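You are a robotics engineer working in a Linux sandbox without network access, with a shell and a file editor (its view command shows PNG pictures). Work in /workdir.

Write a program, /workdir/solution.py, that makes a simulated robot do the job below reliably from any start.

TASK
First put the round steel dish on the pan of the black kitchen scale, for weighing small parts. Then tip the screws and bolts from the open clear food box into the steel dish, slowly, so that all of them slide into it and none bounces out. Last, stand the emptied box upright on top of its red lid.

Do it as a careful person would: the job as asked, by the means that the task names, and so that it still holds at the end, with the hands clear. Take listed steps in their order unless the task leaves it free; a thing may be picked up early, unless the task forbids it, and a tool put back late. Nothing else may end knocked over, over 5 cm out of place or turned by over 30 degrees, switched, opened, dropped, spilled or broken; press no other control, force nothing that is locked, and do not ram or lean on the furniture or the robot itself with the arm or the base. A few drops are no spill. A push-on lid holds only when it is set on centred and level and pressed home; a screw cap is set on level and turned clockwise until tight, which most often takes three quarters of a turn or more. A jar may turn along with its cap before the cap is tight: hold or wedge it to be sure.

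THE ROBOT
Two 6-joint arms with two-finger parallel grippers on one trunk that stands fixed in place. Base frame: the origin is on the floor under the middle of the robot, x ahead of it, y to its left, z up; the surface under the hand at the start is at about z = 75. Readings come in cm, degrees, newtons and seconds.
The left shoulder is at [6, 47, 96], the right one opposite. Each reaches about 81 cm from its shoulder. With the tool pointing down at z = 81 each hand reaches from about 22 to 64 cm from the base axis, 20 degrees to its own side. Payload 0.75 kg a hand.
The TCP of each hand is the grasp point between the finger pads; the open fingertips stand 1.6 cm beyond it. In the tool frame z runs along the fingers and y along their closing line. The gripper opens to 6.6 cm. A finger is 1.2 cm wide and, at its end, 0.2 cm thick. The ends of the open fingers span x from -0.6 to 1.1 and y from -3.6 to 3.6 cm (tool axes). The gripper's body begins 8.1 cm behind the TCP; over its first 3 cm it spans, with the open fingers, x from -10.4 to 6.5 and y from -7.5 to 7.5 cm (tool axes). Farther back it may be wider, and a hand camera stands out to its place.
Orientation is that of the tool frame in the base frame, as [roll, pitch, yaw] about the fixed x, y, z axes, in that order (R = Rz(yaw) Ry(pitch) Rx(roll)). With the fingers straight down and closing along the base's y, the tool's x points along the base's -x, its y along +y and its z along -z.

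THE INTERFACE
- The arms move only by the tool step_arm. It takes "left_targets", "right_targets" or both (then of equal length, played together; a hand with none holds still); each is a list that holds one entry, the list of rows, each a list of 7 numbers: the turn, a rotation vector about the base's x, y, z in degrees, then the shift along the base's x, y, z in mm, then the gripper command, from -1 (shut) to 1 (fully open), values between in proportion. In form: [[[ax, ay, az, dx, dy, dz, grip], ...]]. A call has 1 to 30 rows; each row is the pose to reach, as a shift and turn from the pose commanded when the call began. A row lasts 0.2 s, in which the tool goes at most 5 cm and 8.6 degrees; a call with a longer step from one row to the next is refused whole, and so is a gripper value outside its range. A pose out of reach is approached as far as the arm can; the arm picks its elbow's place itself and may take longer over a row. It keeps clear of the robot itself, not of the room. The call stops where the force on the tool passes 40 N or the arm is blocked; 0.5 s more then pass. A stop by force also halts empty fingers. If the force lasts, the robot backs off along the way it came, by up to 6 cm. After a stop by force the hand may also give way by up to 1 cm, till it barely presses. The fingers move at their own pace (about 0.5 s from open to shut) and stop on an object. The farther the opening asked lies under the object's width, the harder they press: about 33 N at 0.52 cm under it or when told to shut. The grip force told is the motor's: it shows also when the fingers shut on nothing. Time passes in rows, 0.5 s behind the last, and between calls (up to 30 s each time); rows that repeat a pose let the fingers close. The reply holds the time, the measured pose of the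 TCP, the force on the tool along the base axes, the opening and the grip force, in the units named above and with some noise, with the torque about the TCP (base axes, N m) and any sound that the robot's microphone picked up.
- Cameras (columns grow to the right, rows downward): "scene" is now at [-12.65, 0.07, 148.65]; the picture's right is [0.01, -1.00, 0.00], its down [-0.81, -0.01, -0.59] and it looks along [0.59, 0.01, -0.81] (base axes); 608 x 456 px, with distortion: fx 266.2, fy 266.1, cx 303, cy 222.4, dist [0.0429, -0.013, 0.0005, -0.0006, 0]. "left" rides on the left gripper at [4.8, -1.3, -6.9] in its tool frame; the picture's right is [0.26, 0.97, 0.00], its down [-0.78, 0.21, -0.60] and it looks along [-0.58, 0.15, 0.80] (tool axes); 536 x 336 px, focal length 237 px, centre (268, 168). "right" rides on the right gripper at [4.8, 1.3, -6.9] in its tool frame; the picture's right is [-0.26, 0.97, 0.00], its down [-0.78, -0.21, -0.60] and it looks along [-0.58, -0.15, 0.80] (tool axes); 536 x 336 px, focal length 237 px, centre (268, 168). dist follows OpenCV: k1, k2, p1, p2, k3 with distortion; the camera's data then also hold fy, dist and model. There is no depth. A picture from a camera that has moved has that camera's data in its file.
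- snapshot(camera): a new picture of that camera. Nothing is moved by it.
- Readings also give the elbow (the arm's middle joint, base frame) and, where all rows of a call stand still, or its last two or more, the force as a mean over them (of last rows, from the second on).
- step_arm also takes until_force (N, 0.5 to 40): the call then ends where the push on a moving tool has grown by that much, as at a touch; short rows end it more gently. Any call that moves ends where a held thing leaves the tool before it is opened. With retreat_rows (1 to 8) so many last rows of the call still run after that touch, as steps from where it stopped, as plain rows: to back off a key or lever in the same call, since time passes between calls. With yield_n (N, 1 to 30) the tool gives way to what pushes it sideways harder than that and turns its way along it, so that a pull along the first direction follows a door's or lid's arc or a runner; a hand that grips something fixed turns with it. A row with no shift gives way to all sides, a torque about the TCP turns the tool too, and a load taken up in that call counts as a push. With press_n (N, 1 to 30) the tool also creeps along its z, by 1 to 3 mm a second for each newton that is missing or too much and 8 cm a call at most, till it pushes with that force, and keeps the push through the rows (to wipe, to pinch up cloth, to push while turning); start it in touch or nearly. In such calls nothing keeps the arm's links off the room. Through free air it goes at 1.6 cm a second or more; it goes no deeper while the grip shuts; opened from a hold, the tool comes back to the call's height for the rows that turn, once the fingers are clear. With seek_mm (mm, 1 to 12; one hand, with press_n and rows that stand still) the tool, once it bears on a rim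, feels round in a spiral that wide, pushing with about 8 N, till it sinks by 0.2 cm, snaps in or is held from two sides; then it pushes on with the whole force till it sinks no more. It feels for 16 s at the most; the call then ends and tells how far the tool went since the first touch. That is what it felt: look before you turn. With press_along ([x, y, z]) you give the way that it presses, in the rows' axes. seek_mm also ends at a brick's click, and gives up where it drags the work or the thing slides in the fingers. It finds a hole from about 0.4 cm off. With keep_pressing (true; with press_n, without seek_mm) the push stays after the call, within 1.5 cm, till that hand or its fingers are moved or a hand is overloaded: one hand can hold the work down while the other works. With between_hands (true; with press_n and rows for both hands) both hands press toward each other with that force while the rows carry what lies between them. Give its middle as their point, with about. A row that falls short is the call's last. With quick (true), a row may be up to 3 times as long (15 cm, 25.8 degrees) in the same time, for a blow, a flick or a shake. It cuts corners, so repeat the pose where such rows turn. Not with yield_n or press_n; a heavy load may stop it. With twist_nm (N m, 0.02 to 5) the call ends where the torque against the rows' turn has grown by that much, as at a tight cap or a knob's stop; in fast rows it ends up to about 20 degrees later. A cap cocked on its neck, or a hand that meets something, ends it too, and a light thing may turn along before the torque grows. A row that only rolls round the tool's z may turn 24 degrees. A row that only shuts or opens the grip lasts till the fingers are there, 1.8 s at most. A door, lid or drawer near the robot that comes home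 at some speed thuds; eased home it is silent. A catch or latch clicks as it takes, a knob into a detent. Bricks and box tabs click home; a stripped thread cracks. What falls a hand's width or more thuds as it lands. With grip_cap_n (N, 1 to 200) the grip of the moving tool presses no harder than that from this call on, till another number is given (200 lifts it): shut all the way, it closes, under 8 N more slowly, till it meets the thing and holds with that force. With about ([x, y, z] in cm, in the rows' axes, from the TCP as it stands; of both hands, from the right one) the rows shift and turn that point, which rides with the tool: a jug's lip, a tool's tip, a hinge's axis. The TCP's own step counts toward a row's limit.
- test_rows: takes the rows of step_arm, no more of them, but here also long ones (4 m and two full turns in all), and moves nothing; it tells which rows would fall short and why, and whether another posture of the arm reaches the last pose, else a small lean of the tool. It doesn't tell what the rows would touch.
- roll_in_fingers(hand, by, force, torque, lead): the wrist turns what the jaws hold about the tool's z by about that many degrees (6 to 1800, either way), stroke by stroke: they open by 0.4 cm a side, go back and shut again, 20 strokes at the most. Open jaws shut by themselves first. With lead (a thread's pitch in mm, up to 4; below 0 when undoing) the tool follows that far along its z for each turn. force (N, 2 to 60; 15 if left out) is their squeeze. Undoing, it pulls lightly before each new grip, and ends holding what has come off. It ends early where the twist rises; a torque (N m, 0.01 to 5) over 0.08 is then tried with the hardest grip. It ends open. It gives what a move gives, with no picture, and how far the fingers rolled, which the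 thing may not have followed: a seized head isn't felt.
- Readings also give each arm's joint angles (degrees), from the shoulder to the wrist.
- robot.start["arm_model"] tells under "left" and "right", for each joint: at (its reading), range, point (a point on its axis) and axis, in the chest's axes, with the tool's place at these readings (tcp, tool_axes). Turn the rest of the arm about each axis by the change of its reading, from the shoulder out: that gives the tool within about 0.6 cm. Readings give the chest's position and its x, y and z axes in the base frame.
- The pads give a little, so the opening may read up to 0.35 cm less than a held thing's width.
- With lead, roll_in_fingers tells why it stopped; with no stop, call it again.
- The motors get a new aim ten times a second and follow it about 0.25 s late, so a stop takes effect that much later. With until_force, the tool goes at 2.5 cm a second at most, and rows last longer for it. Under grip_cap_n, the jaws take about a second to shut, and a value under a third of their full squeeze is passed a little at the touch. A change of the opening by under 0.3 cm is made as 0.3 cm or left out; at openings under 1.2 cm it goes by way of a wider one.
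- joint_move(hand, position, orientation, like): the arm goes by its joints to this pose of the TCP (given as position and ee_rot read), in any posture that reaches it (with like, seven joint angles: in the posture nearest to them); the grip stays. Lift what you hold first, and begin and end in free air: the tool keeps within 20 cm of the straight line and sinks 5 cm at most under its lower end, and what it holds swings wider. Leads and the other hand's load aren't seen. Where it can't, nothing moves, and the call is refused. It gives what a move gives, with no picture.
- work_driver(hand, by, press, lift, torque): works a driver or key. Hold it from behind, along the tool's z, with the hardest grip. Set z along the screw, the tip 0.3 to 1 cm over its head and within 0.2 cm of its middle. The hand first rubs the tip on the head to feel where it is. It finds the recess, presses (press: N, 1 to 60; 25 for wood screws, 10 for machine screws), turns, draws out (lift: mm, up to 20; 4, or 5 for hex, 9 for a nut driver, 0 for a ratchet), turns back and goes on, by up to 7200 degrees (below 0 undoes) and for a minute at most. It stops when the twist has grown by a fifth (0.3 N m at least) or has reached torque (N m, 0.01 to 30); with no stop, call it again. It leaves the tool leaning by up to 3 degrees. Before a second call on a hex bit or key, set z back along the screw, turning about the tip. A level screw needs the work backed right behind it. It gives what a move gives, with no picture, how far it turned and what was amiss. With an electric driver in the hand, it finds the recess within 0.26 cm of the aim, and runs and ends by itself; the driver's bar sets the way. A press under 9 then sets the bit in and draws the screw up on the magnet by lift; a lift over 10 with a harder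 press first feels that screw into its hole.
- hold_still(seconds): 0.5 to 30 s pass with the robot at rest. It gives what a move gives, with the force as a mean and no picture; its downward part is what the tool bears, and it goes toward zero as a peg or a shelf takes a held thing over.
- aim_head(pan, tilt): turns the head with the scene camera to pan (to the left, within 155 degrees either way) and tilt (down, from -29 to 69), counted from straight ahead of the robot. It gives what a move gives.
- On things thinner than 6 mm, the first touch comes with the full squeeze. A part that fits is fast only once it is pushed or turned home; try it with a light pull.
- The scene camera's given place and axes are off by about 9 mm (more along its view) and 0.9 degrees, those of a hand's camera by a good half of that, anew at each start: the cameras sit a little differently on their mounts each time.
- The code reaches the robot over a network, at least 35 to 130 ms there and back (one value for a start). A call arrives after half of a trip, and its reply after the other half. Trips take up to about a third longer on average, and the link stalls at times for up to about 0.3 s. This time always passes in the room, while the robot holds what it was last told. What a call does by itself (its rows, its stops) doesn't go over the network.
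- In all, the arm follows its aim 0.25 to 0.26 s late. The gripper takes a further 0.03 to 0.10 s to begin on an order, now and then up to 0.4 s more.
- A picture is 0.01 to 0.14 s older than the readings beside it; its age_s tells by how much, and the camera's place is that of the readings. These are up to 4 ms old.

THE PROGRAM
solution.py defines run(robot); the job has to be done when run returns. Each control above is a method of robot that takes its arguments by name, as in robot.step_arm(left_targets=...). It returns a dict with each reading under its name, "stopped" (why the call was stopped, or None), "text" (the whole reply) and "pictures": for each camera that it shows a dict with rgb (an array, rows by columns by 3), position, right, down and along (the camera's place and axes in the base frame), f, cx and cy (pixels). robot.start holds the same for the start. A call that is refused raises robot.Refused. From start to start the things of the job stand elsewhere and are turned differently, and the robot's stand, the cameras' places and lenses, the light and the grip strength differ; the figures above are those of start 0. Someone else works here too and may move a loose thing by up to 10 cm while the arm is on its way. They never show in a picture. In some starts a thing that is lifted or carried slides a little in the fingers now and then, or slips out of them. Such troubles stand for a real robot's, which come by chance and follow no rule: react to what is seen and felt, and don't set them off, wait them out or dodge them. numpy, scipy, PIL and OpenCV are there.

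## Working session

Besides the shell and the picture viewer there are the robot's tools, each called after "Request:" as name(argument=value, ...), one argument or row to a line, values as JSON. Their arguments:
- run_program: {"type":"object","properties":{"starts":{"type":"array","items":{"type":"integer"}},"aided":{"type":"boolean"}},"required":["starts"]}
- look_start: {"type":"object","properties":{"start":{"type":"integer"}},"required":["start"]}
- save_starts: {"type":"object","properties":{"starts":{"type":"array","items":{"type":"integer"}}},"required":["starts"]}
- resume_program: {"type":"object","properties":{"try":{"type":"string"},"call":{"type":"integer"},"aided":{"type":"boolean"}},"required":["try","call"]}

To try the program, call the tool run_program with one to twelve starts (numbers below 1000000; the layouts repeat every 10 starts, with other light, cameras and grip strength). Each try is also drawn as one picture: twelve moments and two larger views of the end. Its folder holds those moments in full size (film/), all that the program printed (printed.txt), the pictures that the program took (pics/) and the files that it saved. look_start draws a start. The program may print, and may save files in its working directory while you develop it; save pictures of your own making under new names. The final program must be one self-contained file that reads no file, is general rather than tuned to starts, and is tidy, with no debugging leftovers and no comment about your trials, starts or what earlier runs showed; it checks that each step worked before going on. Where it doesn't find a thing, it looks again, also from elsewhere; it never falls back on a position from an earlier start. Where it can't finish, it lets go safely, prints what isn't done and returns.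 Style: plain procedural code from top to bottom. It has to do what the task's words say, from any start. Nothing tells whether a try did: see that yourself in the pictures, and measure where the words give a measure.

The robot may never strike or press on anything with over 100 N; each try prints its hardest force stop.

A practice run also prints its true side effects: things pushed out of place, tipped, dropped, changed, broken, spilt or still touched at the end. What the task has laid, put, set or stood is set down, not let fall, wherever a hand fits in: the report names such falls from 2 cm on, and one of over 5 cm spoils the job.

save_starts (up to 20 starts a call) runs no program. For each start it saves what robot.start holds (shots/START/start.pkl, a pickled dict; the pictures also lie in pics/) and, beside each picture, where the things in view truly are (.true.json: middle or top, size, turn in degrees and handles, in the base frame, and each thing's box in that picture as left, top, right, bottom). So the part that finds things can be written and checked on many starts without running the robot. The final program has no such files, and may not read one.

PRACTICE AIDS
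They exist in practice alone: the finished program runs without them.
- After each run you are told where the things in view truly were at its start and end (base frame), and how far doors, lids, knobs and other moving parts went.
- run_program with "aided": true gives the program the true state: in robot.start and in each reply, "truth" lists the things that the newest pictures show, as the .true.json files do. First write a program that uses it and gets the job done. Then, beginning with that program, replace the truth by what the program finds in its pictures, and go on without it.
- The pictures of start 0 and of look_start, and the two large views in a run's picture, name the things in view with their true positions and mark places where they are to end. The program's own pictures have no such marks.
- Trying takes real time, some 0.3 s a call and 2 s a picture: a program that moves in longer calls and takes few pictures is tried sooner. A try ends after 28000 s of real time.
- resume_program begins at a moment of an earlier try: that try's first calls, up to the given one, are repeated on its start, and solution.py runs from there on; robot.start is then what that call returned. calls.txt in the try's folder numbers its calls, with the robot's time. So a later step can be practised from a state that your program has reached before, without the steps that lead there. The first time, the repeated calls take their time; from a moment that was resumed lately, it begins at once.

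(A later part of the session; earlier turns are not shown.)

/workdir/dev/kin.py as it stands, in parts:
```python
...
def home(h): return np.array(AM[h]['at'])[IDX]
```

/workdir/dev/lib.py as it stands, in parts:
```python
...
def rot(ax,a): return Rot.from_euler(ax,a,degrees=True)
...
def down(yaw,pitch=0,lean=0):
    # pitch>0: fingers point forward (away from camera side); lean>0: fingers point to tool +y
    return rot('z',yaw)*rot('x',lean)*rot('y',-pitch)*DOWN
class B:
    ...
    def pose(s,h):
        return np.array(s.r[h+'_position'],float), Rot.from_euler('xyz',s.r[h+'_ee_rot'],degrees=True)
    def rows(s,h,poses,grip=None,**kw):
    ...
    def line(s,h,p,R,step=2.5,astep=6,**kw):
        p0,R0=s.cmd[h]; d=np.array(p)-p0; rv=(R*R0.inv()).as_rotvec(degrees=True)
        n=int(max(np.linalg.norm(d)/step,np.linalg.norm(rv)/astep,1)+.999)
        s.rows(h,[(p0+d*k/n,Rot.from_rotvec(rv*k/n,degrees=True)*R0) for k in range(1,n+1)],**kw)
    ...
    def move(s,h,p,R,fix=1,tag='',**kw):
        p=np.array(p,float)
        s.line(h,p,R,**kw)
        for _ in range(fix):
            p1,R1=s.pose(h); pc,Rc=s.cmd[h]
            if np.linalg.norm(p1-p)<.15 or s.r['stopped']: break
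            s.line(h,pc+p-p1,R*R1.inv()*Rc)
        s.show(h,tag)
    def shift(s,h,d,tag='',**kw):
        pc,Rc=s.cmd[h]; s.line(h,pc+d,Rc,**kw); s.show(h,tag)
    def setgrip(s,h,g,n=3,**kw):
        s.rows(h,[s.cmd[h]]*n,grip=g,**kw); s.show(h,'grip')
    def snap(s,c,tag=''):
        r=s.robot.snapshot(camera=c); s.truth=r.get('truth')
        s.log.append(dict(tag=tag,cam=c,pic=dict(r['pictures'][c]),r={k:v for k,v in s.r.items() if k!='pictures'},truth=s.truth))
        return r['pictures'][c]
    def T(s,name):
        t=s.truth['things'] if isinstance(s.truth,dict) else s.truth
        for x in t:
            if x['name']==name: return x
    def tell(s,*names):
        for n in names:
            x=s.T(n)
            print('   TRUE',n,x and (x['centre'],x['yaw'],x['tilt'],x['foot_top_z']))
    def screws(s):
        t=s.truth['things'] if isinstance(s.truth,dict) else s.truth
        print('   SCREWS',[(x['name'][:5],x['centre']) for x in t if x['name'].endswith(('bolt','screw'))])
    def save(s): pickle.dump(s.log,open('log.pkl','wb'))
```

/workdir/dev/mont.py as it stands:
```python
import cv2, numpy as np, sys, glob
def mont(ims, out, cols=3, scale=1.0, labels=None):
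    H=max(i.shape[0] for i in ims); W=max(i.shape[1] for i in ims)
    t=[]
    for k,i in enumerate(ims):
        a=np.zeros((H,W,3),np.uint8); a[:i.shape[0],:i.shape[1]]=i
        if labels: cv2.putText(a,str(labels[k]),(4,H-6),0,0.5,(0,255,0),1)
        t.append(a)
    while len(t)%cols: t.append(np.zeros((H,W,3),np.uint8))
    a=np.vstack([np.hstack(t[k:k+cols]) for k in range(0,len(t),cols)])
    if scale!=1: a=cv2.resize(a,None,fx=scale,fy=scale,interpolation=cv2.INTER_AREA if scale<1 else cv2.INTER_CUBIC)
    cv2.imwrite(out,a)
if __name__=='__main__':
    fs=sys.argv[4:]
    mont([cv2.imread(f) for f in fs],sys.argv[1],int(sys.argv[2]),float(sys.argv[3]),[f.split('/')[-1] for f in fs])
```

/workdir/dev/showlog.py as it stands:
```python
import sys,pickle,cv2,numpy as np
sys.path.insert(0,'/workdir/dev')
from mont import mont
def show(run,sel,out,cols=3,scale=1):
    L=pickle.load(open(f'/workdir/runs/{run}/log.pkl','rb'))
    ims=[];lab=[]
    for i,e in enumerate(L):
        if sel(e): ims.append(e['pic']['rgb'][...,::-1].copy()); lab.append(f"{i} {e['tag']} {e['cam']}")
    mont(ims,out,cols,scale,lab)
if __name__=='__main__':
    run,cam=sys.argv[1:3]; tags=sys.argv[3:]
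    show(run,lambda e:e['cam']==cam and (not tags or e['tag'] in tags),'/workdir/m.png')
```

```bash
cd /workdir; cp solution.py dev/exp006.py; cat > solution.py <<'E'
import sys,os; sys.path.insert(0,'/workdir/dev')
from lib import *
def run(robot):
    b=B(robot); old=sys.stdout; sys.stdout=open('log.txt','w')
    pickle.dump({k:v for k,v in robot.start.items() if k!='pictures'},open('start.pkl','wb'))
    try: go(b)
    finally: b.save(); sys.stdout.close(); sys.stdout=old
D='steel parts dish'; X='food box'
def C(b,n): return np.array(b.T(n)['centre'])
def look(h,target,R,d):
    s=1 if h=='left' else -1
    return np.array(target)-R.apply(np.array([4.8,-1.3*s,-6.9])+d*np.array([-.325,.08*s,.94]))
def snaps(b,tag,*cams):
    for c in cams: b.snap(c,tag)
def go(b):
    b.move('left',[25,40,105],down(0),fix=0)
    b.move('right',[25,-40,105],down(0),fix=0)
    b.r=b.robot.aim_head(pan=0,tilt=42); b.snap('scene','survey')
    pan=np.array(b.T('kitchen scale pan')['top']); lid=C(b,'lid'); dish=C(b,D)
    for k,v in enumerate([(0,25,10),(-80,15,10),(10,-20,-45),(60,-10,-10)]):
        R=down(*v); b.move('left',look('left',pan*.75+lid*.25,R,30),R,fix=0); b.snap('left','cal%d'%k)
    b.move('left',[25,40,105],down(0),fix=0)
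    for k,v in enumerate([(70,10,0),(0,-15,45),(0,10,15)]):
        R=down(*v); b.move('right',look('right',pan*.7+dish*.3,R,30),R,fix=0); b.snap('right','cal%d'%k)
    b.snap('scene','cal')
    for k in range(3):
        for j in range(3):
            c=C(b,D); R=down(0,0,23)
            g=np.array([c[0],c[1]-6.8,78.7]); z=R.as_matrix()[:,2]
            b.move('right',g-z*11+[-5,4,0],R,grip=1); snaps(b,'dishlook','right','scene')
            b.move('right',g-z*5,R,grip=1); snaps(b,'dishnear','right','scene')
            if np.linalg.norm(C(b,D)-c)<.5: break
            print('MOVED dish')
        b.move('right',g,R,step=1); snaps(b,'dishat','right'); b.tell(D)
        b.setgrip('right',-1,4); b.tell(D); snaps(b,'dishshut','right','scene')
        b.shift('right',[0,0,6.3],step=1); snaps(b,'dishup','right','scene'); b.tell(D)
        pan=np.array(b.T('kitchen scale pan')['top'])
        if b.r['right_opening']>.1:
            c2=C(b,D); p,_=b.pose('right')
            b.move('right',p+[pan[0]-c2[0],pan[1]-c2[1],0],R); b.tell(D)
        if b.r['right_opening']>.1: break
        print('LOST dish'); b.shift('right',[0,0,8],grip=0.3)
    snaps(b,'dishover','right','scene')
    pan=np.array(b.T('kitchen scale pan')['top']); c2=C(b,D)
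    b.shift('right',[pan[0]-c2[0],pan[1]-c2[1],-2.2]); b.tell(D)
    b.shift('right',[0,0,-5],step=.2,until_force=5); b.tell(D); snaps(b,'dishdown','right','scene')
    b.setgrip('right',-.3,4); b.tell(D)
    b.shift('right',-z*8); b.tell(D); b.setgrip('right',1); snaps(b,'dishleft','right','scene')
    dish=C(b,D); c=C(b,X); home=c.copy()
    watch=(dish+[4,-16,12],down(112,18))
    b.move('right',*watch,fix=0,grip=1); snaps(b,'watch','right','scene')
    yaw=15
    for k in range(3):
        for j in range(3):
            c=C(b,X); Rb=rot('z',b.T(X)['yaw'])
            G=(np.array([-2.5,-4.0,4.8]),rot('x',10)*down(0,25))
            pb=np.array([c[0],c[1],75.]); R=Rb*G[1]; g=pb+Rb.apply(G[0]); z=R.as_matrix()[:,2]
            b.move('left',g+R.apply([4,3,-11]),R,grip=1); snaps(b,'boxlook','left','scene')
            b.move('left',g-z*5,R); snaps(b,'boxnear','left','scene')
            if np.linalg.norm(C(b,X)-c)<.5: break
            print('MOVED box')
        b.move('left',g,R,step=1); b.tell(X); snaps(b,'boxat','left')
        b.setgrip('left',-1,4); snaps(b,'boxshut','left','scene'); b.tell(X)
        p,Rr=b.pose('left'); c=C(b,X); Rb=rot('z',b.T(X)['yaw']); pb=c-[0,0,3.05]
        G=(Rb.inv().apply(p-pb),Rb.inv()*Rr)
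        def inhand():
            p,Rr=b.pose('left'); print('   INHAND',Rr.inv().apply(C(b,X)-p).round(1))
        inhand()
        b.shift('left',[0,0,5],step=1); b.tell(X); inhand(); snaps(b,'boxup','left','scene','right')
        if b.r['left_opening']>.1: break
        print('LOST box'); b.shift('left',[0,0,3],grip=0.3); b.screws()
    def show(tag):
        Rb=rot('z',-90); pb=np.array([home[0],home[1]+2,80])
        b.move('left',Rb.apply(G[0])+pb,Rb*G[1],astep=4); inhand()
        R=down(80,15); b.move('right',look('right',pb+[1,0,3],R,26),R,fix=0); snaps(b,tag,'left','scene','right')
    show('full'); b.move('right',*watch,fix=0); snaps(b,'watch2','right')
    dish=C(b,D)
    u=np.array([1,1,0])/2**.5
    lip=np.array([5.6,2.0,6.1])+2.5*u; heel=np.array([5,1.6,0])+1.7*u
    def at(th,up=0):
        Rb=rot('z',yaw)*Rot.from_rotvec(np.cross([0,0,1],u)*th,degrees=True)
        a,h=Rb.apply([lip,heel]); pb=np.array([dish[0]-.5,dish[1]-.8,79.9+up])-np.r_[(a+h)[:2]/2,min(a[2],h[2])]
        pb+=max(0,55-th)/55*np.array([-2,22,0])
        return Rb.apply(G[0])+pb,Rb*G[1],pb+Rb.apply([0,0,3.05])
    b.shift('left',[0,0,5])
    b.move('left',*at(5,5.5)[:2],fix=0,step=1.5,astep=4); b.tell(X); inhand()
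    b.rows('left',[at(t,5.5)[:2] for t in np.arange(7,62,2)]); b.show('left'); snaps(b,'pour61high','left','scene','right'); b.tell(X); inhand()
    dish=C(b,D)
    bias=at(61,5.5)[2]-C(b,X)
    for up in (3,1.5,0.5):
        b.line('left',at(61,up)[0]+bias,at(61)[1],step=.5); err=at(61,up)[2]-C(b,X); bias+=err; print('down',up,err.round(1))
    snaps(b,'pour61','left','scene','right')
    for t0 in range(61,120,4):
        b.rows('left',[(at(t)[0]+bias,at(t)[1]) for t in np.arange(t0+1,t0+4.1,1)])
        err=at(t0+4)[2]-C(b,X); bias+=err*.7; b.show('left')
        if t0 in(77,97,117): snaps(b,'pour%d'%(t0+4),'left','scene','right')
        print(t0+4,b.T(X)['tilt'],'err',err.round(1),b.r['left_opening'],b.T(D)['tilt'],end=''); b.screws()
    inhand()
    b.shift('left',[0,0,7])
    b.rows('left',[(at(t,6)[0]+bias,at(t)[1]) for t in np.arange(116,4,-4)]); b.show('left'); inhand()
    snaps(b,'poured','right','scene'); b.screws()
    show('empty')
    lid=C(b,'lid'); Rb=rot('z',-90); pb=np.array([lid[0],lid[1],81])
    b.move('left',Rb.apply(G[0])+pb,Rb*G[1]); b.tell(X,'lid'); inhand()
    R=down(60,15); b.move('right',look('right',pb+[1,0,0],R,30),R,fix=0)
    snaps(b,'lidover','left','scene','right')
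    d=C(b,'lid')-C(b,X); d[2]=-3
    b.shift('left',d); b.tell(X)
    d=C(b,'lid')-C(b,X); d[2]=-.5
    b.shift('left',d); b.tell(X)
    b.shift('left',[0,0,-4],step=.2,until_force=5); b.tell(X,'lid')
    snaps(b,'liddown','left','scene','right')
    b.setgrip('left',-.3,4); b.tell(X,'lid')
    b.shift('left',b.pose('left')[1].apply([0,0,-7])); b.shift('left',b.pose('left')[1].apply([4,3,-5]),grip=1); b.tell(X,'lid',D)
    snaps(b,'end','left','scene','right')
E
```

```text
(no output)
```

Request:
run_program(
  starts=[10,12,13,14,15,16],
  aided=true,
)

```text
start 10: the program ran to its end; ended at 163 s after 143 calls; force stops 0; side effects: none; picture: runs/007_start10/film.png
truly, at the start (base frame, cm): steel parts dish middle [36.4, -27.5, 77.1], turned -144.0 degrees; kitchen scale pan top [41.8, -1.0, 76.8], turned -90.0 degrees; food box middle [38.0, 18.0, 78.0], turned 0.0 degrees; steel bolt middle [38.3, 19.2, 75.6], turned -90.0 degrees; nylon wing screw middle [41.0, 18.0, 75.7], turned -90.0 degrees; nylon wing screw middle [32.6, 17.1, 75.7], turned -90.0 degrees; lid middle [57.0, 19.9, 76.3], turned -90.0 degrees; kitchen scale tare button middle [31.4, -6.5, 76.9], slid to -0.0 (shut 0.0, open 0.2); kitchen scale middle [40.0, -1.0, 75.9], turned -90.0 degrees; pliers middle [55.8, -21.7, 75.8], turned -118.0 degrees
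truly, at the end (base frame, cm): steel parts dish middle [41.9, -0.7, 78.9], turned -123.0 degrees; kitchen scale pan top [41.8, -1.0, 76.8], turned -90.0 degrees; food box middle [57.1, 19.8, 80.1], turned -92.0 degrees; lid middle [56.9, 19.9, 76.3], turned -91.0 degrees; kitchen scale middle [40.0, -1.0, 75.9], turned -90.0 degrees; cross screwdriver middle [65.5, 55.6, 75.7], turned 120.0 degrees; zip bag middle [65.6, 59.5, 75.7]; compartment box lid middle [75.0, 56.8, 78.0], turned to 181.0 degrees (shut 0.0, open 181.0); pliers middle [55.8, -21.7, 75.8], turned -118.0 degrees; wing strut middle [71.0, 67.7, 75.2], turned -90.0 degrees; water bowl middle [95.5, 22.5, 77.9], turned -90.0 degrees
truly, parts that move: kitchen scale tare button slides from 0 (shut) to 2 (open) mm: -0 at the start, -0 to -0 on the way, -0 at the end; servo tester knob turns from -120 (shut) to 120 (open) degrees: -120 at the start, -120 to -120 on the way, -120 at the end; servo tester power button slides from 0 (shut) to 2 (open) mm: -0 at the start, -0 to -0 on the way, -0 at the end; servo arm turns from -60 (shut) to 60 (open) degrees: -60 at the start, -60 to -60 on the way, -60 at the end; compartment box lid turns from 0 (shut) to 181 (open) degrees: 181 at the start, 181 to 181 on the way, 181 at the end

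start 12: the program ran to its end; ended at 173 s after 170 calls; force stops 0; side effects: none; picture: runs/007_start12/film.png
truly, at the start (base frame, cm): steel parts dish middle [35.2, -29.0, 77.1], turned 86.0 degrees; kitchen scale pan top [36.8, 4.0, 76.8], turned -90.0 degrees; food box middle [33.0, 23.0, 78.0], turned 0.0 degrees; steel bolt middle [33.3, 24.2, 75.6], turned -90.0 degrees; brass bolt middle [30.2, 24.2, 75.6], turned -90.0 degrees; nylon wing screw middle [36.0, 23.0, 75.7], turned -90.0 degrees; nylon wing screw middle [27.6, 22.1, 75.7], turned -90.0 degrees; lid middle [52.0, 24.9, 76.3], turned -90.0 degrees; kitchen scale tare button middle [26.4, -1.5, 76.9], slid to -0.0 (shut 0.0, open 0.2); kitchen scale middle [35.0, 4.0, 75.9], turned -90.0 degrees; pliers middle [50.8, -16.7, 75.8], turned -118.0 degrees; foam repair panel middle [50.0, -38.5, 75.8], turned -76.0 degrees; servo tester knob middle [68.1, -14.1, 78.6], turned to -120.0 degrees (shut -120.0, open 120.0)
truly, at the end (base frame, cm): steel parts dish middle [37.0, 4.6, 78.9], turned 129.0 degrees; kitchen scale pan top [36.8, 4.0, 76.8], turned -90.0 degrees; food box middle [52.4, 24.7, 80.1], turned -89.0 degrees; steel bolt middle [38.4, 6.4, 79.7], turned 24.0 degrees; brass bolt middle [37.5, 7.6, 78.5], turned 17.0 degrees; nylon wing screw middle [39.5, 6.4, 78.5], turned -139.0 degrees; lid middle [52.0, 24.9, 76.3], turned -90.0 degrees; kitchen scale middle [35.0, 4.0, 75.9], turned -90.0 degrees; kitchen scale tare button middle [26.4, -1.5, 76.9], slid to -0.0 (shut 0.0, open 0.2); cross screwdriver middle [60.5, 60.6, 75.7], turned 120.0 degrees; zip bag middle [60.6, 64.5, 75.7]; pliers middle [50.8, -16.7, 75.8], turned -118.0 degrees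; compartment box lid middle [70.0, 61.8, 78.0], turned to 181.0 degrees (shut 0.0, open 181.0); servo lead hank middle [78.9, 54.9, 76.4], turned -107.0 degrees; servo tester knob middle [68.1, -14.1, 78.6], turned to -120.0 degrees (shut -120.0, open 120.0); wing strut middle [66.0, 72.7, 75.2], turned -90.0 degrees
truly, parts that move: kitchen scale tare button slides from 0 (shut) to 2 (open) mm: -0 at the start, -0 to -0 on the way, -0 at the end; servo tester knob turns from -120 (shut) to 120 (open) degrees: -120 at the start, -120 to -120 on the way, -120 at the end; servo tester power button slides from 0 (shut) to 2 (open) mm: -0 at the start, -0 to -0 on the way, -0 at the end; servo arm turns from -60 (shut) to 60 (open) degrees: -60 at the start, -60 to -60 on the way, -60 at the end; compartment box lid turns from 0 (shut) to 181 (open) degrees: 181 at the start, 181 to 181 on the way, 181 at the end

start 13: the program ran to its end; ended at 164 s after 143 calls; force stops 0; side effects: none; picture: runs/007_start13/film.png
truly, at the start (base frame, cm): steel parts dish middle [25.6, -19.9, 77.1], turned -93.0 degrees; kitchen scale pan top [36.8, 9.0, 76.8], turned -90.0 degrees; food box middle [33.0, 28.0, 78.0], turned 0.0 degrees; steel bolt middle [33.3, 29.2, 75.6], turned -90.0 degrees; nylon wing screw middle [36.0, 28.0, 75.7], turned -90.0 degrees; nylon wing screw middle [27.6, 27.1, 75.7], turned -90.0 degrees; lid middle [52.0, 29.9, 76.3], turned -90.0 degrees; kitchen scale tare button middle [26.4, 3.5, 76.9], slid to -0.0 (shut 0.0, open 0.2); kitchen scale middle [35.0, 9.0, 75.9], turned -90.0 degrees; pliers middle [50.8, -11.7, 75.8], turned -118.0 degrees; foam repair panel middle [50.0, -33.5, 75.8], turned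 -76.0 degrees
truly, at the end (base frame, cm): steel parts dish middle [36.9, 8.9, 78.9], turned -87.0 degrees; kitchen scale pan top [36.8, 9.0, 76.8], turned -90.0 degrees; food box middle [52.1, 29.8, 80.0], turned -90.0 degrees; steel bolt middle [36.4, 12.3, 78.5], turned 63.0 degrees; brass bolt middle [39.1, 13.5, 78.5], turned -20.0 degrees; nylon wing screw middle [33.0, 10.9, 78.5], turned -86.0 degrees; nylon wing screw middle [38.2, 12.6, 78.5], turned 56.0 degrees; lid middle [52.0, 30.0, 76.3], turned -90.0 degrees; kitchen scale middle [35.0, 9.0, 75.9], turned -90.0 degrees; kitchen scale tare button middle [26.4, 3.5, 76.9], slid to -0.0 (shut 0.0, open 0.2); cross screwdriver middle [60.5, 65.6, 75.7], turned 120.0 degrees; pliers middle [50.8, -11.7, 75.8], turned -118.0 degrees; zip bag middle [60.6, 69.5, 75.7]; compartment box lid middle [70.0, 66.8, 78.0], turned to 181.0 degrees (shut 0.0, open 181.0); servo tester knob middle [68.1, -9.1, 78.6], turned to -120.0 degrees (shut -120.0, open 120.0); servo tester middle [70.0, -6.5, 77.4], turned -74.0 degrees
truly, parts that move: kitchen scale tare button slides from 0 (shut) to 2 (open) mm: -0 at the start, -0 to -0 on the way, -0 at the end; servo tester knob turns from -120 (shut) to 120 (open) degrees: -120 at the start, -120 to -120 on the way, -120 at the end; servo tester power button slides from 0 (shut) to 2 (open) mm: -0 at the start, -0 to -0 on the way, -0 at the end; charger mode button slides from 0 (shut) to 2 (open) mm: -0 at the start, -0 to -0 on the way, -0 at the end; compartment box lid turns from 0 (shut) to 181 (open) degrees: 181 at the start, 181 to 181 on the way, 181 at the end

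start 14: the program ran to its end; ended at 166 s after 151 calls; force stops 0; side effects: none; picture: runs/007_start14/film.png
truly, at the start (base frame, cm): steel parts dish middle [37.8, -21.3, 77.1], turned -121.0 degrees; kitchen scale pan top [41.8, -1.0, 76.8], turned -90.0 degrees; food box middle [38.0, 18.0, 78.0], turned 0.0 degrees; steel bolt middle [38.3, 19.2, 75.6], turned -90.0 degrees; nylon wing screw middle [41.0, 18.0, 75.7], turned -90.0 degrees; nylon wing screw middle [32.6, 17.1, 75.7], turned -90.0 degrees; lid middle [57.0, 19.9, 76.3], turned -90.0 degrees; kitchen scale tare button middle [31.4, -6.5, 76.9], slid to -0.0 (shut 0.0, open 0.2); kitchen scale middle [40.0, -1.0, 75.9], turned -90.0 degrees; pliers middle [55.8, -21.7, 75.8], turned -118.0 degrees
truly, at the end (base frame, cm): steel parts dish middle [42.1, -0.7, 78.9], turned -115.0 degrees; kitchen scale pan top [41.8, -1.0, 76.8], turned -90.0 degrees; food box middle [57.1, 19.9, 80.1], turned -89.0 degrees; brass bolt middle [43.2, 3.6, 78.5], turned -37.0 degrees; nylon wing screw middle [40.1, 3.4, 78.5], turned -88.0 degrees; nylon wing screw middle [42.4, -2.9, 78.5], turned 6.0 degrees; lid middle [57.0, 19.9, 76.3], turned -90.0 degrees; kitchen scale middle [40.0, -1.0, 75.9], turned -90.0 degrees; kitchen scale tare button middle [31.4, -6.5, 76.9], slid to -0.0 (shut 0.0, open 0.2); cross screwdriver middle [65.5, 55.6, 75.7], turned 120.0 degrees; zip bag middle [65.6, 59.5, 75.7]; compartment box lid middle [75.0, 56.8, 78.0], turned to 181.0 degrees (shut 0.0, open 181.0); pliers middle [55.8, -21.7, 75.8], turned -118.0 degrees; servo lead hank middle [83.9, 49.9, 76.4], turned -107.0 degrees; water bowl middle [95.5, 22.5, 77.9], turned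 -90.0 degrees; wing strut middle [71.0, 67.7, 75.2], turned -90.0 degrees
truly, parts that move: kitchen scale tare button slides from 0 (shut) to 2 (open) mm: -0 at the start, -0 to -0 on the way, -0 at the end; servo tester knob turns from -120 (shut) to 120 (open) degrees: -120 at the start, -120 to -120 on the way, -120 at the end; servo tester power button slides from 0 (shut) to 2 (open) mm: -0 at the start, -0 to -0 on the way, -0 at the end; servo arm turns from -60 (shut) to 60 (open) degrees: -60 at the start, -60 to -60 on the way, -60 at the end; compartment box lid turns from 0 (shut) to 181 (open) degrees: 181 at the start, 181 to 181 on the way, 181 at the end

start 15: the program ran to its end; ended at 158 s after 143 calls; force stops 0; side effects: none; picture: runs/007_start15/film.png
truly, at the start (base frame, cm): steel parts dish middle [32.2, -20.5, 77.1], turned -62.0 degrees; kitchen scale pan top [36.8, 4.0, 76.8], turned -90.0 degrees; food box middle [33.0, 23.0, 78.0], turned 0.0 degrees; steel bolt middle [33.3, 24.2, 75.6], turned -90.0 degrees; brass bolt middle [30.2, 24.2, 75.6], turned -90.0 degrees; nylon wing screw middle [36.0, 23.0, 75.7], turned -90.0 degrees; nylon wing screw middle [27.6, 22.1, 75.7], turned -90.0 degrees; lid middle [52.0, 24.9, 76.3], turned -90.0 degrees; kitchen scale middle [35.0, 4.0, 75.9], turned -90.0 degrees; kitchen scale tare button middle [26.4, -1.5, 76.9], slid to -0.0 (shut 0.0, open 0.2); pliers middle [50.8, -16.7, 75.8], turned -118.0 degrees; foam repair panel middle [50.0, -38.5, 75.8], turned -76.0 degrees; servo tester power button middle [67.2, -9.1, 77.8], slid to -0.0 (shut 0.0, open 0.2); servo tester knob middle [68.0, -14.2, 78.6], turned to -120.0 degrees (shut -120.0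, open 120.0)
truly, at the end (base frame, cm): steel parts dish middle [37.1, 4.5, 78.9], turned -52.0 degrees; kitchen scale pan top [36.8, 4.0, 76.8], turned -90.0 degrees; food box middle [52.1, 24.5, 80.1], turned -89.0 degrees; steel bolt middle [39.6, 8.9, 78.8], turned -103.0 degrees; brass bolt middle [37.8, 9.0, 78.5], turned -14.0 degrees; nylon wing screw middle [39.6, 8.6, 78.5], turned 29.0 degrees; lid middle [52.0, 24.9, 76.3], turned -90.0 degrees; kitchen scale middle [35.0, 4.0, 75.9], turned -90.0 degrees; kitchen scale tare button middle [26.4, -1.5, 76.9], slid to -0.0 (shut 0.0, open 0.2); cross screwdriver middle [60.6, 60.6, 75.7], turned 120.0 degrees; zip bag middle [60.6, 64.5, 75.7]; pliers middle [50.8, -16.7, 75.8], turned -118.0 degrees; compartment box lid middle [70.0, 61.8, 78.0], turned to 181.0 degrees (shut 0.0, open 181.0); servo tester knob middle [68.0, -14.2, 78.6], turned to -120.0 degrees (shut -120.0, open 120.0); water bowl middle [90.5, 27.5, 77.9], turned -90.0 degrees; wing strut middle [66.0, 72.6, 75.2], turned -90.0 degrees
truly, parts that move: kitchen scale tare button slides from 0 (shut) to 2 (open) mm: -0 at the start, -0 to -0 on the way, -0 at the end; servo tester power button slides from 0 (shut) to 2 (open) mm: -0 at the start, -0 to -0 on the way, -0 at the end; servo tester knob turns from -120 (shut) to 120 (open) degrees: -120 at the start, -120 to -120 on the way, -120 at the end; servo arm turns from -60 (shut) to 60 (open) degrees: -60 at the start, -60 to -60 on the way, -60 at the end; compartment box lid turns from 0 (shut) to 181 (open) degrees: 181 at the start, 181 to 181 on the way, 181 at the end

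start 16: the program ran to its end; ended at 160 s after 143 calls; force stops 0; side effects: none; picture: runs/007_start16/film.png
truly, at the start (base frame, cm): steel parts dish middle [33.6, -28.5, 77.1], turned 33.0 degrees; kitchen scale pan top [41.8, -1.0, 76.8], turned -90.0 degrees; food box middle [38.0, 18.0, 78.0], turned 0.0 degrees; steel bolt middle [38.3, 19.2, 75.6], turned -90.0 degrees; brass bolt middle [35.2, 19.2, 75.6], turned -90.0 degrees; nylon wing screw middle [41.0, 18.0, 75.7], turned -90.0 degrees; nylon wing screw middle [32.6, 17.1, 75.7], turned -90.0 degrees; lid middle [57.0, 19.9, 76.3], turned -90.0 degrees; kitchen scale middle [40.0, -1.0, 75.9], turned -90.0 degrees; kitchen scale tare button middle [31.4, -6.5, 76.9], slid to -0.0 (shut 0.0, open 0.2); pliers middle [55.8, -21.7, 75.8], turned -118.0 degrees
truly, at the end (base frame, cm): steel parts dish middle [42.1, -0.5, 78.9], turned 47.0 degrees; kitchen scale pan top [41.8, -1.0, 76.8], turned -90.0 degrees; food box middle [57.2, 19.7, 80.1], turned -88.0 degrees; nylon wing screw middle [41.3, 4.2, 78.5], turned -59.0 degrees; lid middle [57.0, 19.9, 76.3], turned -90.0 degrees; kitchen scale middle [40.0, -1.0, 75.9], turned -90.0 degrees; kitchen scale tare button middle [31.4, -6.5, 76.9], slid to -0.0 (shut 0.0, open 0.2); cross screwdriver middle [65.5, 55.6, 75.7], turned 120.0 degrees; zip bag middle [65.6, 59.5, 75.7]; compartment box lid middle [75.0, 56.8, 78.0], turned to 181.0 degrees (shut 0.0, open 181.0); pliers middle [55.8, -21.7, 75.8], turned -118.0 degrees; servo tester knob middle [73.1, -19.1, 78.6], turned to -120.0 degrees (shut -120.0, open 120.0); wing strut middle [71.0, 67.7, 75.2], turned -90.0 degrees; water bowl middle [95.5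, 22.5, 77.9], turned -90.0 degrees
truly, parts that move: kitchen scale tare button slides from 0 (shut) to 2 (open) mm: -0 at the start, -0 to -0 on the way, -0 at the end; servo tester knob turns from -120 (shut) to 120 (open) degrees: -120 at the start, -120 to -120 on the way, -120 at the end; servo tester power button slides from 0 (shut) to 2 (open) mm: -0 at the start, -0 to -0 on the way, -0 at the end; charger mode button slides from 0 (shut) to 2 (open) mm: -0 at the start, -0 to -0 on the way, -0 at the end; charger start button slides from 0 (shut) to 2 (open) mm: -0 at the start, -0 to -0 on the way, -0 at the end; compartment box lid turns from 0 (shut) to 181 (open) degrees: 181 at the start, 181 to 181 on the way, 181 at the end
```

```bash
cd /workdir; for s in 10 12 13 14 15 16; do echo == $s; grep -E "MOVED|LOST|sound|heard|thud" runs/007_start$s/log.txt | cut -c1-250; grep INHAND runs/007_start$s/log.txt | awk '{$1="";printf "%s",$0}'; echo; done; grep -n -B12 -A6 LOST runs/007_start12/log.txt | cut -c1-200 | head -60
```

```text
== 10
 [-1.7 3.2 2.9] [-1.8 3.1 2.9] [-1.6 3.1 3.5] [-1.7 3.2 3. ] [-1.4 3.8 3.7] [-1.3 4.9 3.8] [-1.7 3.3 3. ] [-1.5 3.1 3.5] [-1.4 3.1 3.6]
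== 12
MOVED dish
LOST dish
 [-1.3 3.9 3.1] [-1.3 3.9 3. ] [-1. 3.4 3.3] [-1.3 3.9 2.6] [-0.9 4. 2.6] [-0.5 3.5 2.7] [-2.3 4. 1.9] [-2.1 3.6 2.3] [-1.9 3.7 2.3]
== 13
 [-1.2 3.9 3.1] [-1.1 3.9 3.1] [-1.5 4.2 2.7] [-1.1 3.9 3.1] [-1.6 3.2 2.7] [-2. 2.6 2.6] [-1.1 3.8 3.1] [-1.6 4.2 2.7] [-1.6 4.1 2.7]
== 14
MOVED dish
 [-1.5 3.2 2.9] [-1.6 3.3 2.9] [-1.5 3.3 3.6] [-1.4 3.4 2.9] [-0.9 3.9 3.5] [-0.6 4.7 3.8] [-1.3 3.4 2.9] [-1.5 3.3 3.6] [-1.3 3.3 3.3]
== 15
 [-1.5 3.5 3. ] [-1.4 3.5 2.9] [-1.5 3.7 3.1] [-1.3 3.6 2.9] [-1.7 3.7 2.1] [-2. 3.8 1.9] [-2.3 3.9 1.6] [-2.2 3.9 1.9] [-2.1 3.8 1.9]
== 16
 [-1.8 2.5 2.9] [-2. 2.6 2.9] [-1.9 3.1 3.4] [-1.7 2.9 3. ] [-1.6 3.6 3.8] [-2. 4.9 4. ] [-1.7 2.9 2.9] [-2. 3.1 3.4] [-1.8 3.1 3.5]
13-MOVED dish
14- right t 40.8 pos [ 23.74 -39.62  89.09] lag [-0.05 -0.1   0.71] [ 1.1 -0.4 -0.1] F [5.6, -1.2, 1.0] open 6.6 0.0 []
15- right t 42.8 pos [ 29.09 -41.29  83.29] lag [-0.6   0.05  0.61] [ 1.3 -0.  -0.3] F [-8.9, -1.0, 3.7] open 6.6 0.0 []
16- right t 45.2 pos [ 28.74 -39.18  78.73] lag [ 0.05 -0.08  0.9 ] [ 1.  -0.8 -0.4] F [-0.3, -2.0, 6.5] open 6.6 0.0 []
17-   TRUE steel parts dish ([28.9, -32.4, 77.1], 88.0, 0, [75.0, 79.2])
18-grip right t 47.0 pos [ 28.63 -39.18  78.59] lag [-0.06 -0.08  0.76] [ 0.9 -0.2 -0.6] F [-5.1, -0.8, 4.6] open 0.24 28.6 []
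19-   TRUE steel parts dish ([26.5, -31.9, 77.5], 109.0, 6, [74.4, 80.7])
20- right t 49.1 pos [ 27.99 -39.28  84.19] lag [-0.7  -0.18  0.06] [ 0.7  1.2 -0.3] F [-0.9, 0.2, -14.2] open 0.24 28.5 []
21-   TRUE steel parts dish ([25.8, -32.4, 82.9], 109.0, 4, [80.2, 85.7])
22-STOP stopped in row 7 (right hand): the held thing left the tool; the commanded pose is now the measured one
23- right t 51.6 pos [ 32.47 -24.93  84.52] lag [0. 0. 0.] [0. 0. 0.] F [-0.7, -1.3, -0.5] open 0.0 22.7 ['stopped in row 7 (right hand): the held thing left the tool; the commanded pose is now the me
24-   TRUE steel parts dish ([28.5, -18.7, 77.1], 111.0, 0, [75.0, 79.2])
25:LOST dish
26- right t 53.0 pos [ 32.25 -25.1   91.58] lag [-0.22 -0.17 -0.94] [-0.5  0.8 -0.1] F [0.2, -0.7, -8.9] open 4.26 0.2 []
27- right t 55.1 pos [ 23.44 -25.81  88.85] lag [ 0.07  0.09 -0.18] [-0.2  0.3  0.1] F [10.0, 6.4, -2.4] open 6.56 0.0 []
28- right t 57.3 pos [ 28.71 -27.42  83.23] lag [-0.17 -0.04  0.16] [ 0.1 -0.4  0.1] F [-8.9, -3.5, 2.3] open 6.56 0.1 []
29- right t 59.7 pos [ 28.38 -25.51  78.73] lag [-0.14 -0.18  0.31] [ 0.2 -0.  -0. ] F [-8.0, -6.0, 5.2] open 6.56 0.1 []
30-   TRUE steel parts dish ([28.5, -18.7, 77.1], 111.0, 0, [75.0, 79.2])
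31-grip right t 61.5 pos [ 28.41 -25.47  78.58] lag [-0.11 -0.14  0.16] [ 0.1 -0.1  0. ] F [-4.8, -2.9, 2.3] open 0.36 29.5 []
```

```bash
cd /workdir; for s in 12 15; do echo == $s; grep -E "^[0-9]+ [0-9]+ err|^down|TRUE food" runs/007_start$s/log.txt | cut -c1-95; done; python3 dev/showlog.py 007_start15 left cal0 cal1 cal2 cal3 boxat boxup pour61 pour81 pour101 pour121 empty lidover
```

```text
== 12
   TRUE food box ([33.0, 23.0, 78.0], 0.0, 0, [75.0, 81.1])
   TRUE food box ([32.9, 23.4, 78.0], 0.0, 0, [75.0, 81.1])
   TRUE food box ([32.4, 24.2, 81.7], 1.0, 2, [78.4, 85.0])
   TRUE food box ([28.8, 19.2, 89.2], 16.0, 6, [85.2, 93.1])
   TRUE food box ([32.4, 2.5, 91.9], -6.0, 62, [82.4, 101.4])
down 3 [-0.2  0.  -1.2]
down 1.5 [ 0.   0.1 -0.1]
down 0.5 [0.1 0.  0. ]
65 67 err [-0.   0.   0.2] 0.28 0   SCREWS [('brass', [32.8, 2.1, 81.4]), ('nylon', [31.1, 2.4,
69 71 err [-0.1 -0.1  0.2] 0.28 0   SCREWS [('brass', [32.9, 2.2, 81.3]), ('nylon', [31.2, 2.7,
73 75 err [ 0.1  0.  -0.1] 0.28 0   SCREWS [('brass', [32.7, 2.3, 81.7]), ('nylon', [31.1, 2.8,
77 79 err [-0.1  0.2 -0.3] 0.28 0   SCREWS [('brass', [33.0, 2.2, 82.0]), ('nylon', [31.5, 2.9,
81 84 err [-0.  -0.  -0.1] 0.28 0   SCREWS [('brass', [32.9, 2.5, 82.1]), ('nylon', [35.0, 1.2,
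85 87 err [ 0.  -0.1 -0. ] 0.28 0   SCREWS [('brass', [33.0, 2.7, 82.5]), ('nylon', [35.0, 1.3,
89 91 err [-0.  -0.2 -0.1] 0.28 0   SCREWS [('brass', [33.1, 2.9, 83.0]), ('nylon', [35.6, 3.6,
93 95 err [0.  0.2 0. ] 0.28 0   SCREWS [('brass', [36.3, 5.4, 81.5]), ('nylon', [37.6, 6.2, 81
97 100 err [ 0.1 -0.1 -0. ] 0.28 0   SCREWS [('brass', [37.5, 7.6, 78.5]), ('nylon', [39.5, 6.4
101 104 err [ 0.  -0.1  0.1] 0.28 0   SCREWS [('steel', [38.4, 6.4, 79.7]), ('brass', [37.5, 7.
105 108 err [-0.  -0.1  0.1] 0.28 0   SCREWS [('steel', [38.4, 6.4, 79.7]), ('brass', [37.5, 7.
109 112 err [ 0.2 -0.3  0.1] 0.28 0   SCREWS [('steel', [38.4, 6.4, 79.7]), ('brass', [37.5, 7.
113 116 err [ 0.  -0.1  0. ] 0.28 0   SCREWS [('steel', [38.4, 6.4, 79.7]), ('brass', [37.5, 7.
117 120 err [-0.  -0.1  0.1] 0.28 0   SCREWS [('steel', [38.4, 6.4, 79.7]), ('brass', [37.5, 7.
121 124 err [-0.1  0.  -0.1] 0.28 0   SCREWS [('steel', [38.4, 6.4, 79.7]), ('brass', [37.5, 7.
   TRUE food box ([51.6, 24.7, 85.0], -89.0, 1, [81.8, 88.2])
   TRUE food box ([52.3, 24.7, 82.2], -89.0, 1, [78.9, 85.4])
   TRUE food box ([52.4, 24.7, 81.9], -89.0, 2, [78.7, 85.2])
   TRUE food box ([52.4, 24.8, 80.3], -89.0, 3, [77.1, 83.6])
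   TRUE food box ([52.4, 24.7, 80.1], -89.0, 4, [76.4, 83.8])
   TRUE food box ([52.4, 24.7, 80.1], -89.0, 4, [76.4, 83.8])
== 15
   TRUE food box ([33.0, 23.0, 78.0], 0.0, 0, [75.0, 81.1])
   TRUE food box ([33.0, 23.1, 78.1], 1.0, 1, [75.0, 81.2])
   TRUE food box ([32.5, 23.8, 81.8], 2.0, 1, [78.6, 84.9])
   TRUE food box ([28.7, 19.3, 89.2], 16.0, 5, [85.4, 93.0])
   TRUE food box ([32.7, 2.7, 92.1], -2.0, 59, [82.7, 101.4])
down 3 [-0.3 -0.1 -1.2]
down 1.5 [ 0.  -0.1 -0.1]
down 0.5 [-0.2 -0.1 -0.2]
65 61 err [0.4 0.  0.6] 0.22 0   SCREWS [('nylon', [35.1, 1.2, 81.0]), ('nylon', [31.8, 2.4, 82
69 65 err [-0.1  0.   0.2] 0.22 0   SCREWS [('nylon', [35.6, 1.4, 81.2]), ('nylon', [32.3, 2.6,
73 69 err [-0.1  0.   0.2] 0.22 0   SCREWS [('nylon', [35.6, 1.5, 81.2]), ('nylon', [32.4, 2.8,
77 73 err [-0. -0. -0.] 0.22 0   SCREWS [('nylon', [35.6, 1.6, 81.4]), ('nylon', [32.4, 3.0, 82
81 77 err [-0.   0.1 -0.1] 0.22 0   SCREWS [('steel', [34.8, 2.0, 81.9]), ('nylon', [35.6, 1.6,
85 81 err [ 0.  -0.1  0.1] 0.22 0   SCREWS [('steel', [34.8, 2.2, 82.2]), ('nylon', [35.7, 1.8,
89 85 err [-0.   0.   0.1] 0.22 0   SCREWS [('steel', [35.6, 2.1, 82.1]), ('nylon', [36.2, 2.6,
93 89 err [ 0.1 -0.   0.2] 0.22 0   SCREWS [('steel', [35.6, 2.2, 82.4]), ('nylon', [36.0, 2.9,
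97 93 err [-0.   0.1 -0. ] 0.22 0   SCREWS [('steel', [35.8, 2.2, 82.9]), ('nylon', [36.3, 2.8,
101 97 err [0.1 0.1 0.2] 0.22 0   SCREWS [('steel', [35.7, 2.4, 82.9])]
105 101 err [ 0.1 -0.2  0.2] 0.22 0   SCREWS [('steel', [39.6, 8.9, 78.9])]
109 104 err [-0.2 -0.3  0.3] 0.22 0   SCREWS [('steel', [39.6, 8.9, 78.8])]
113 108 err [0.1 0.  0.3] 0.22 0   SCREWS [('steel', [39.6, 8.9, 78.8])]
117 112 err [ 0.2 -0.1  0.1] 0.22 0   SCREWS [('steel', [39.6, 8.9, 78.8])]
121 116 err [-0.   0.1  0.1] 0.22 0   SCREWS [('steel', [39.6, 8.9, 78.8]), ('nylon', [38.2, 5.
   TRUE food box ([52.0, 24.9, 85.2], -89.0, 3, [81.8, 88.7])
   TRUE food box ([52.5, 24.8, 83.0], -89.0, 4, [79.4, 86.6])
   TRUE food box ([52.0, 24.8, 82.4], -89.0, 3, [78.8, 86.0])
   TRUE food box ([52.1, 24.7, 80.6], -89.0, 4, [77.0, 84.2])
   TRUE food box ([52.1, 24.5, 80.1], -89.0, 4, [76.5, 83.7])
   TRUE food box ([52.1, 24.5, 80.1], -89.0, 4, [76.5, 83.7])
```

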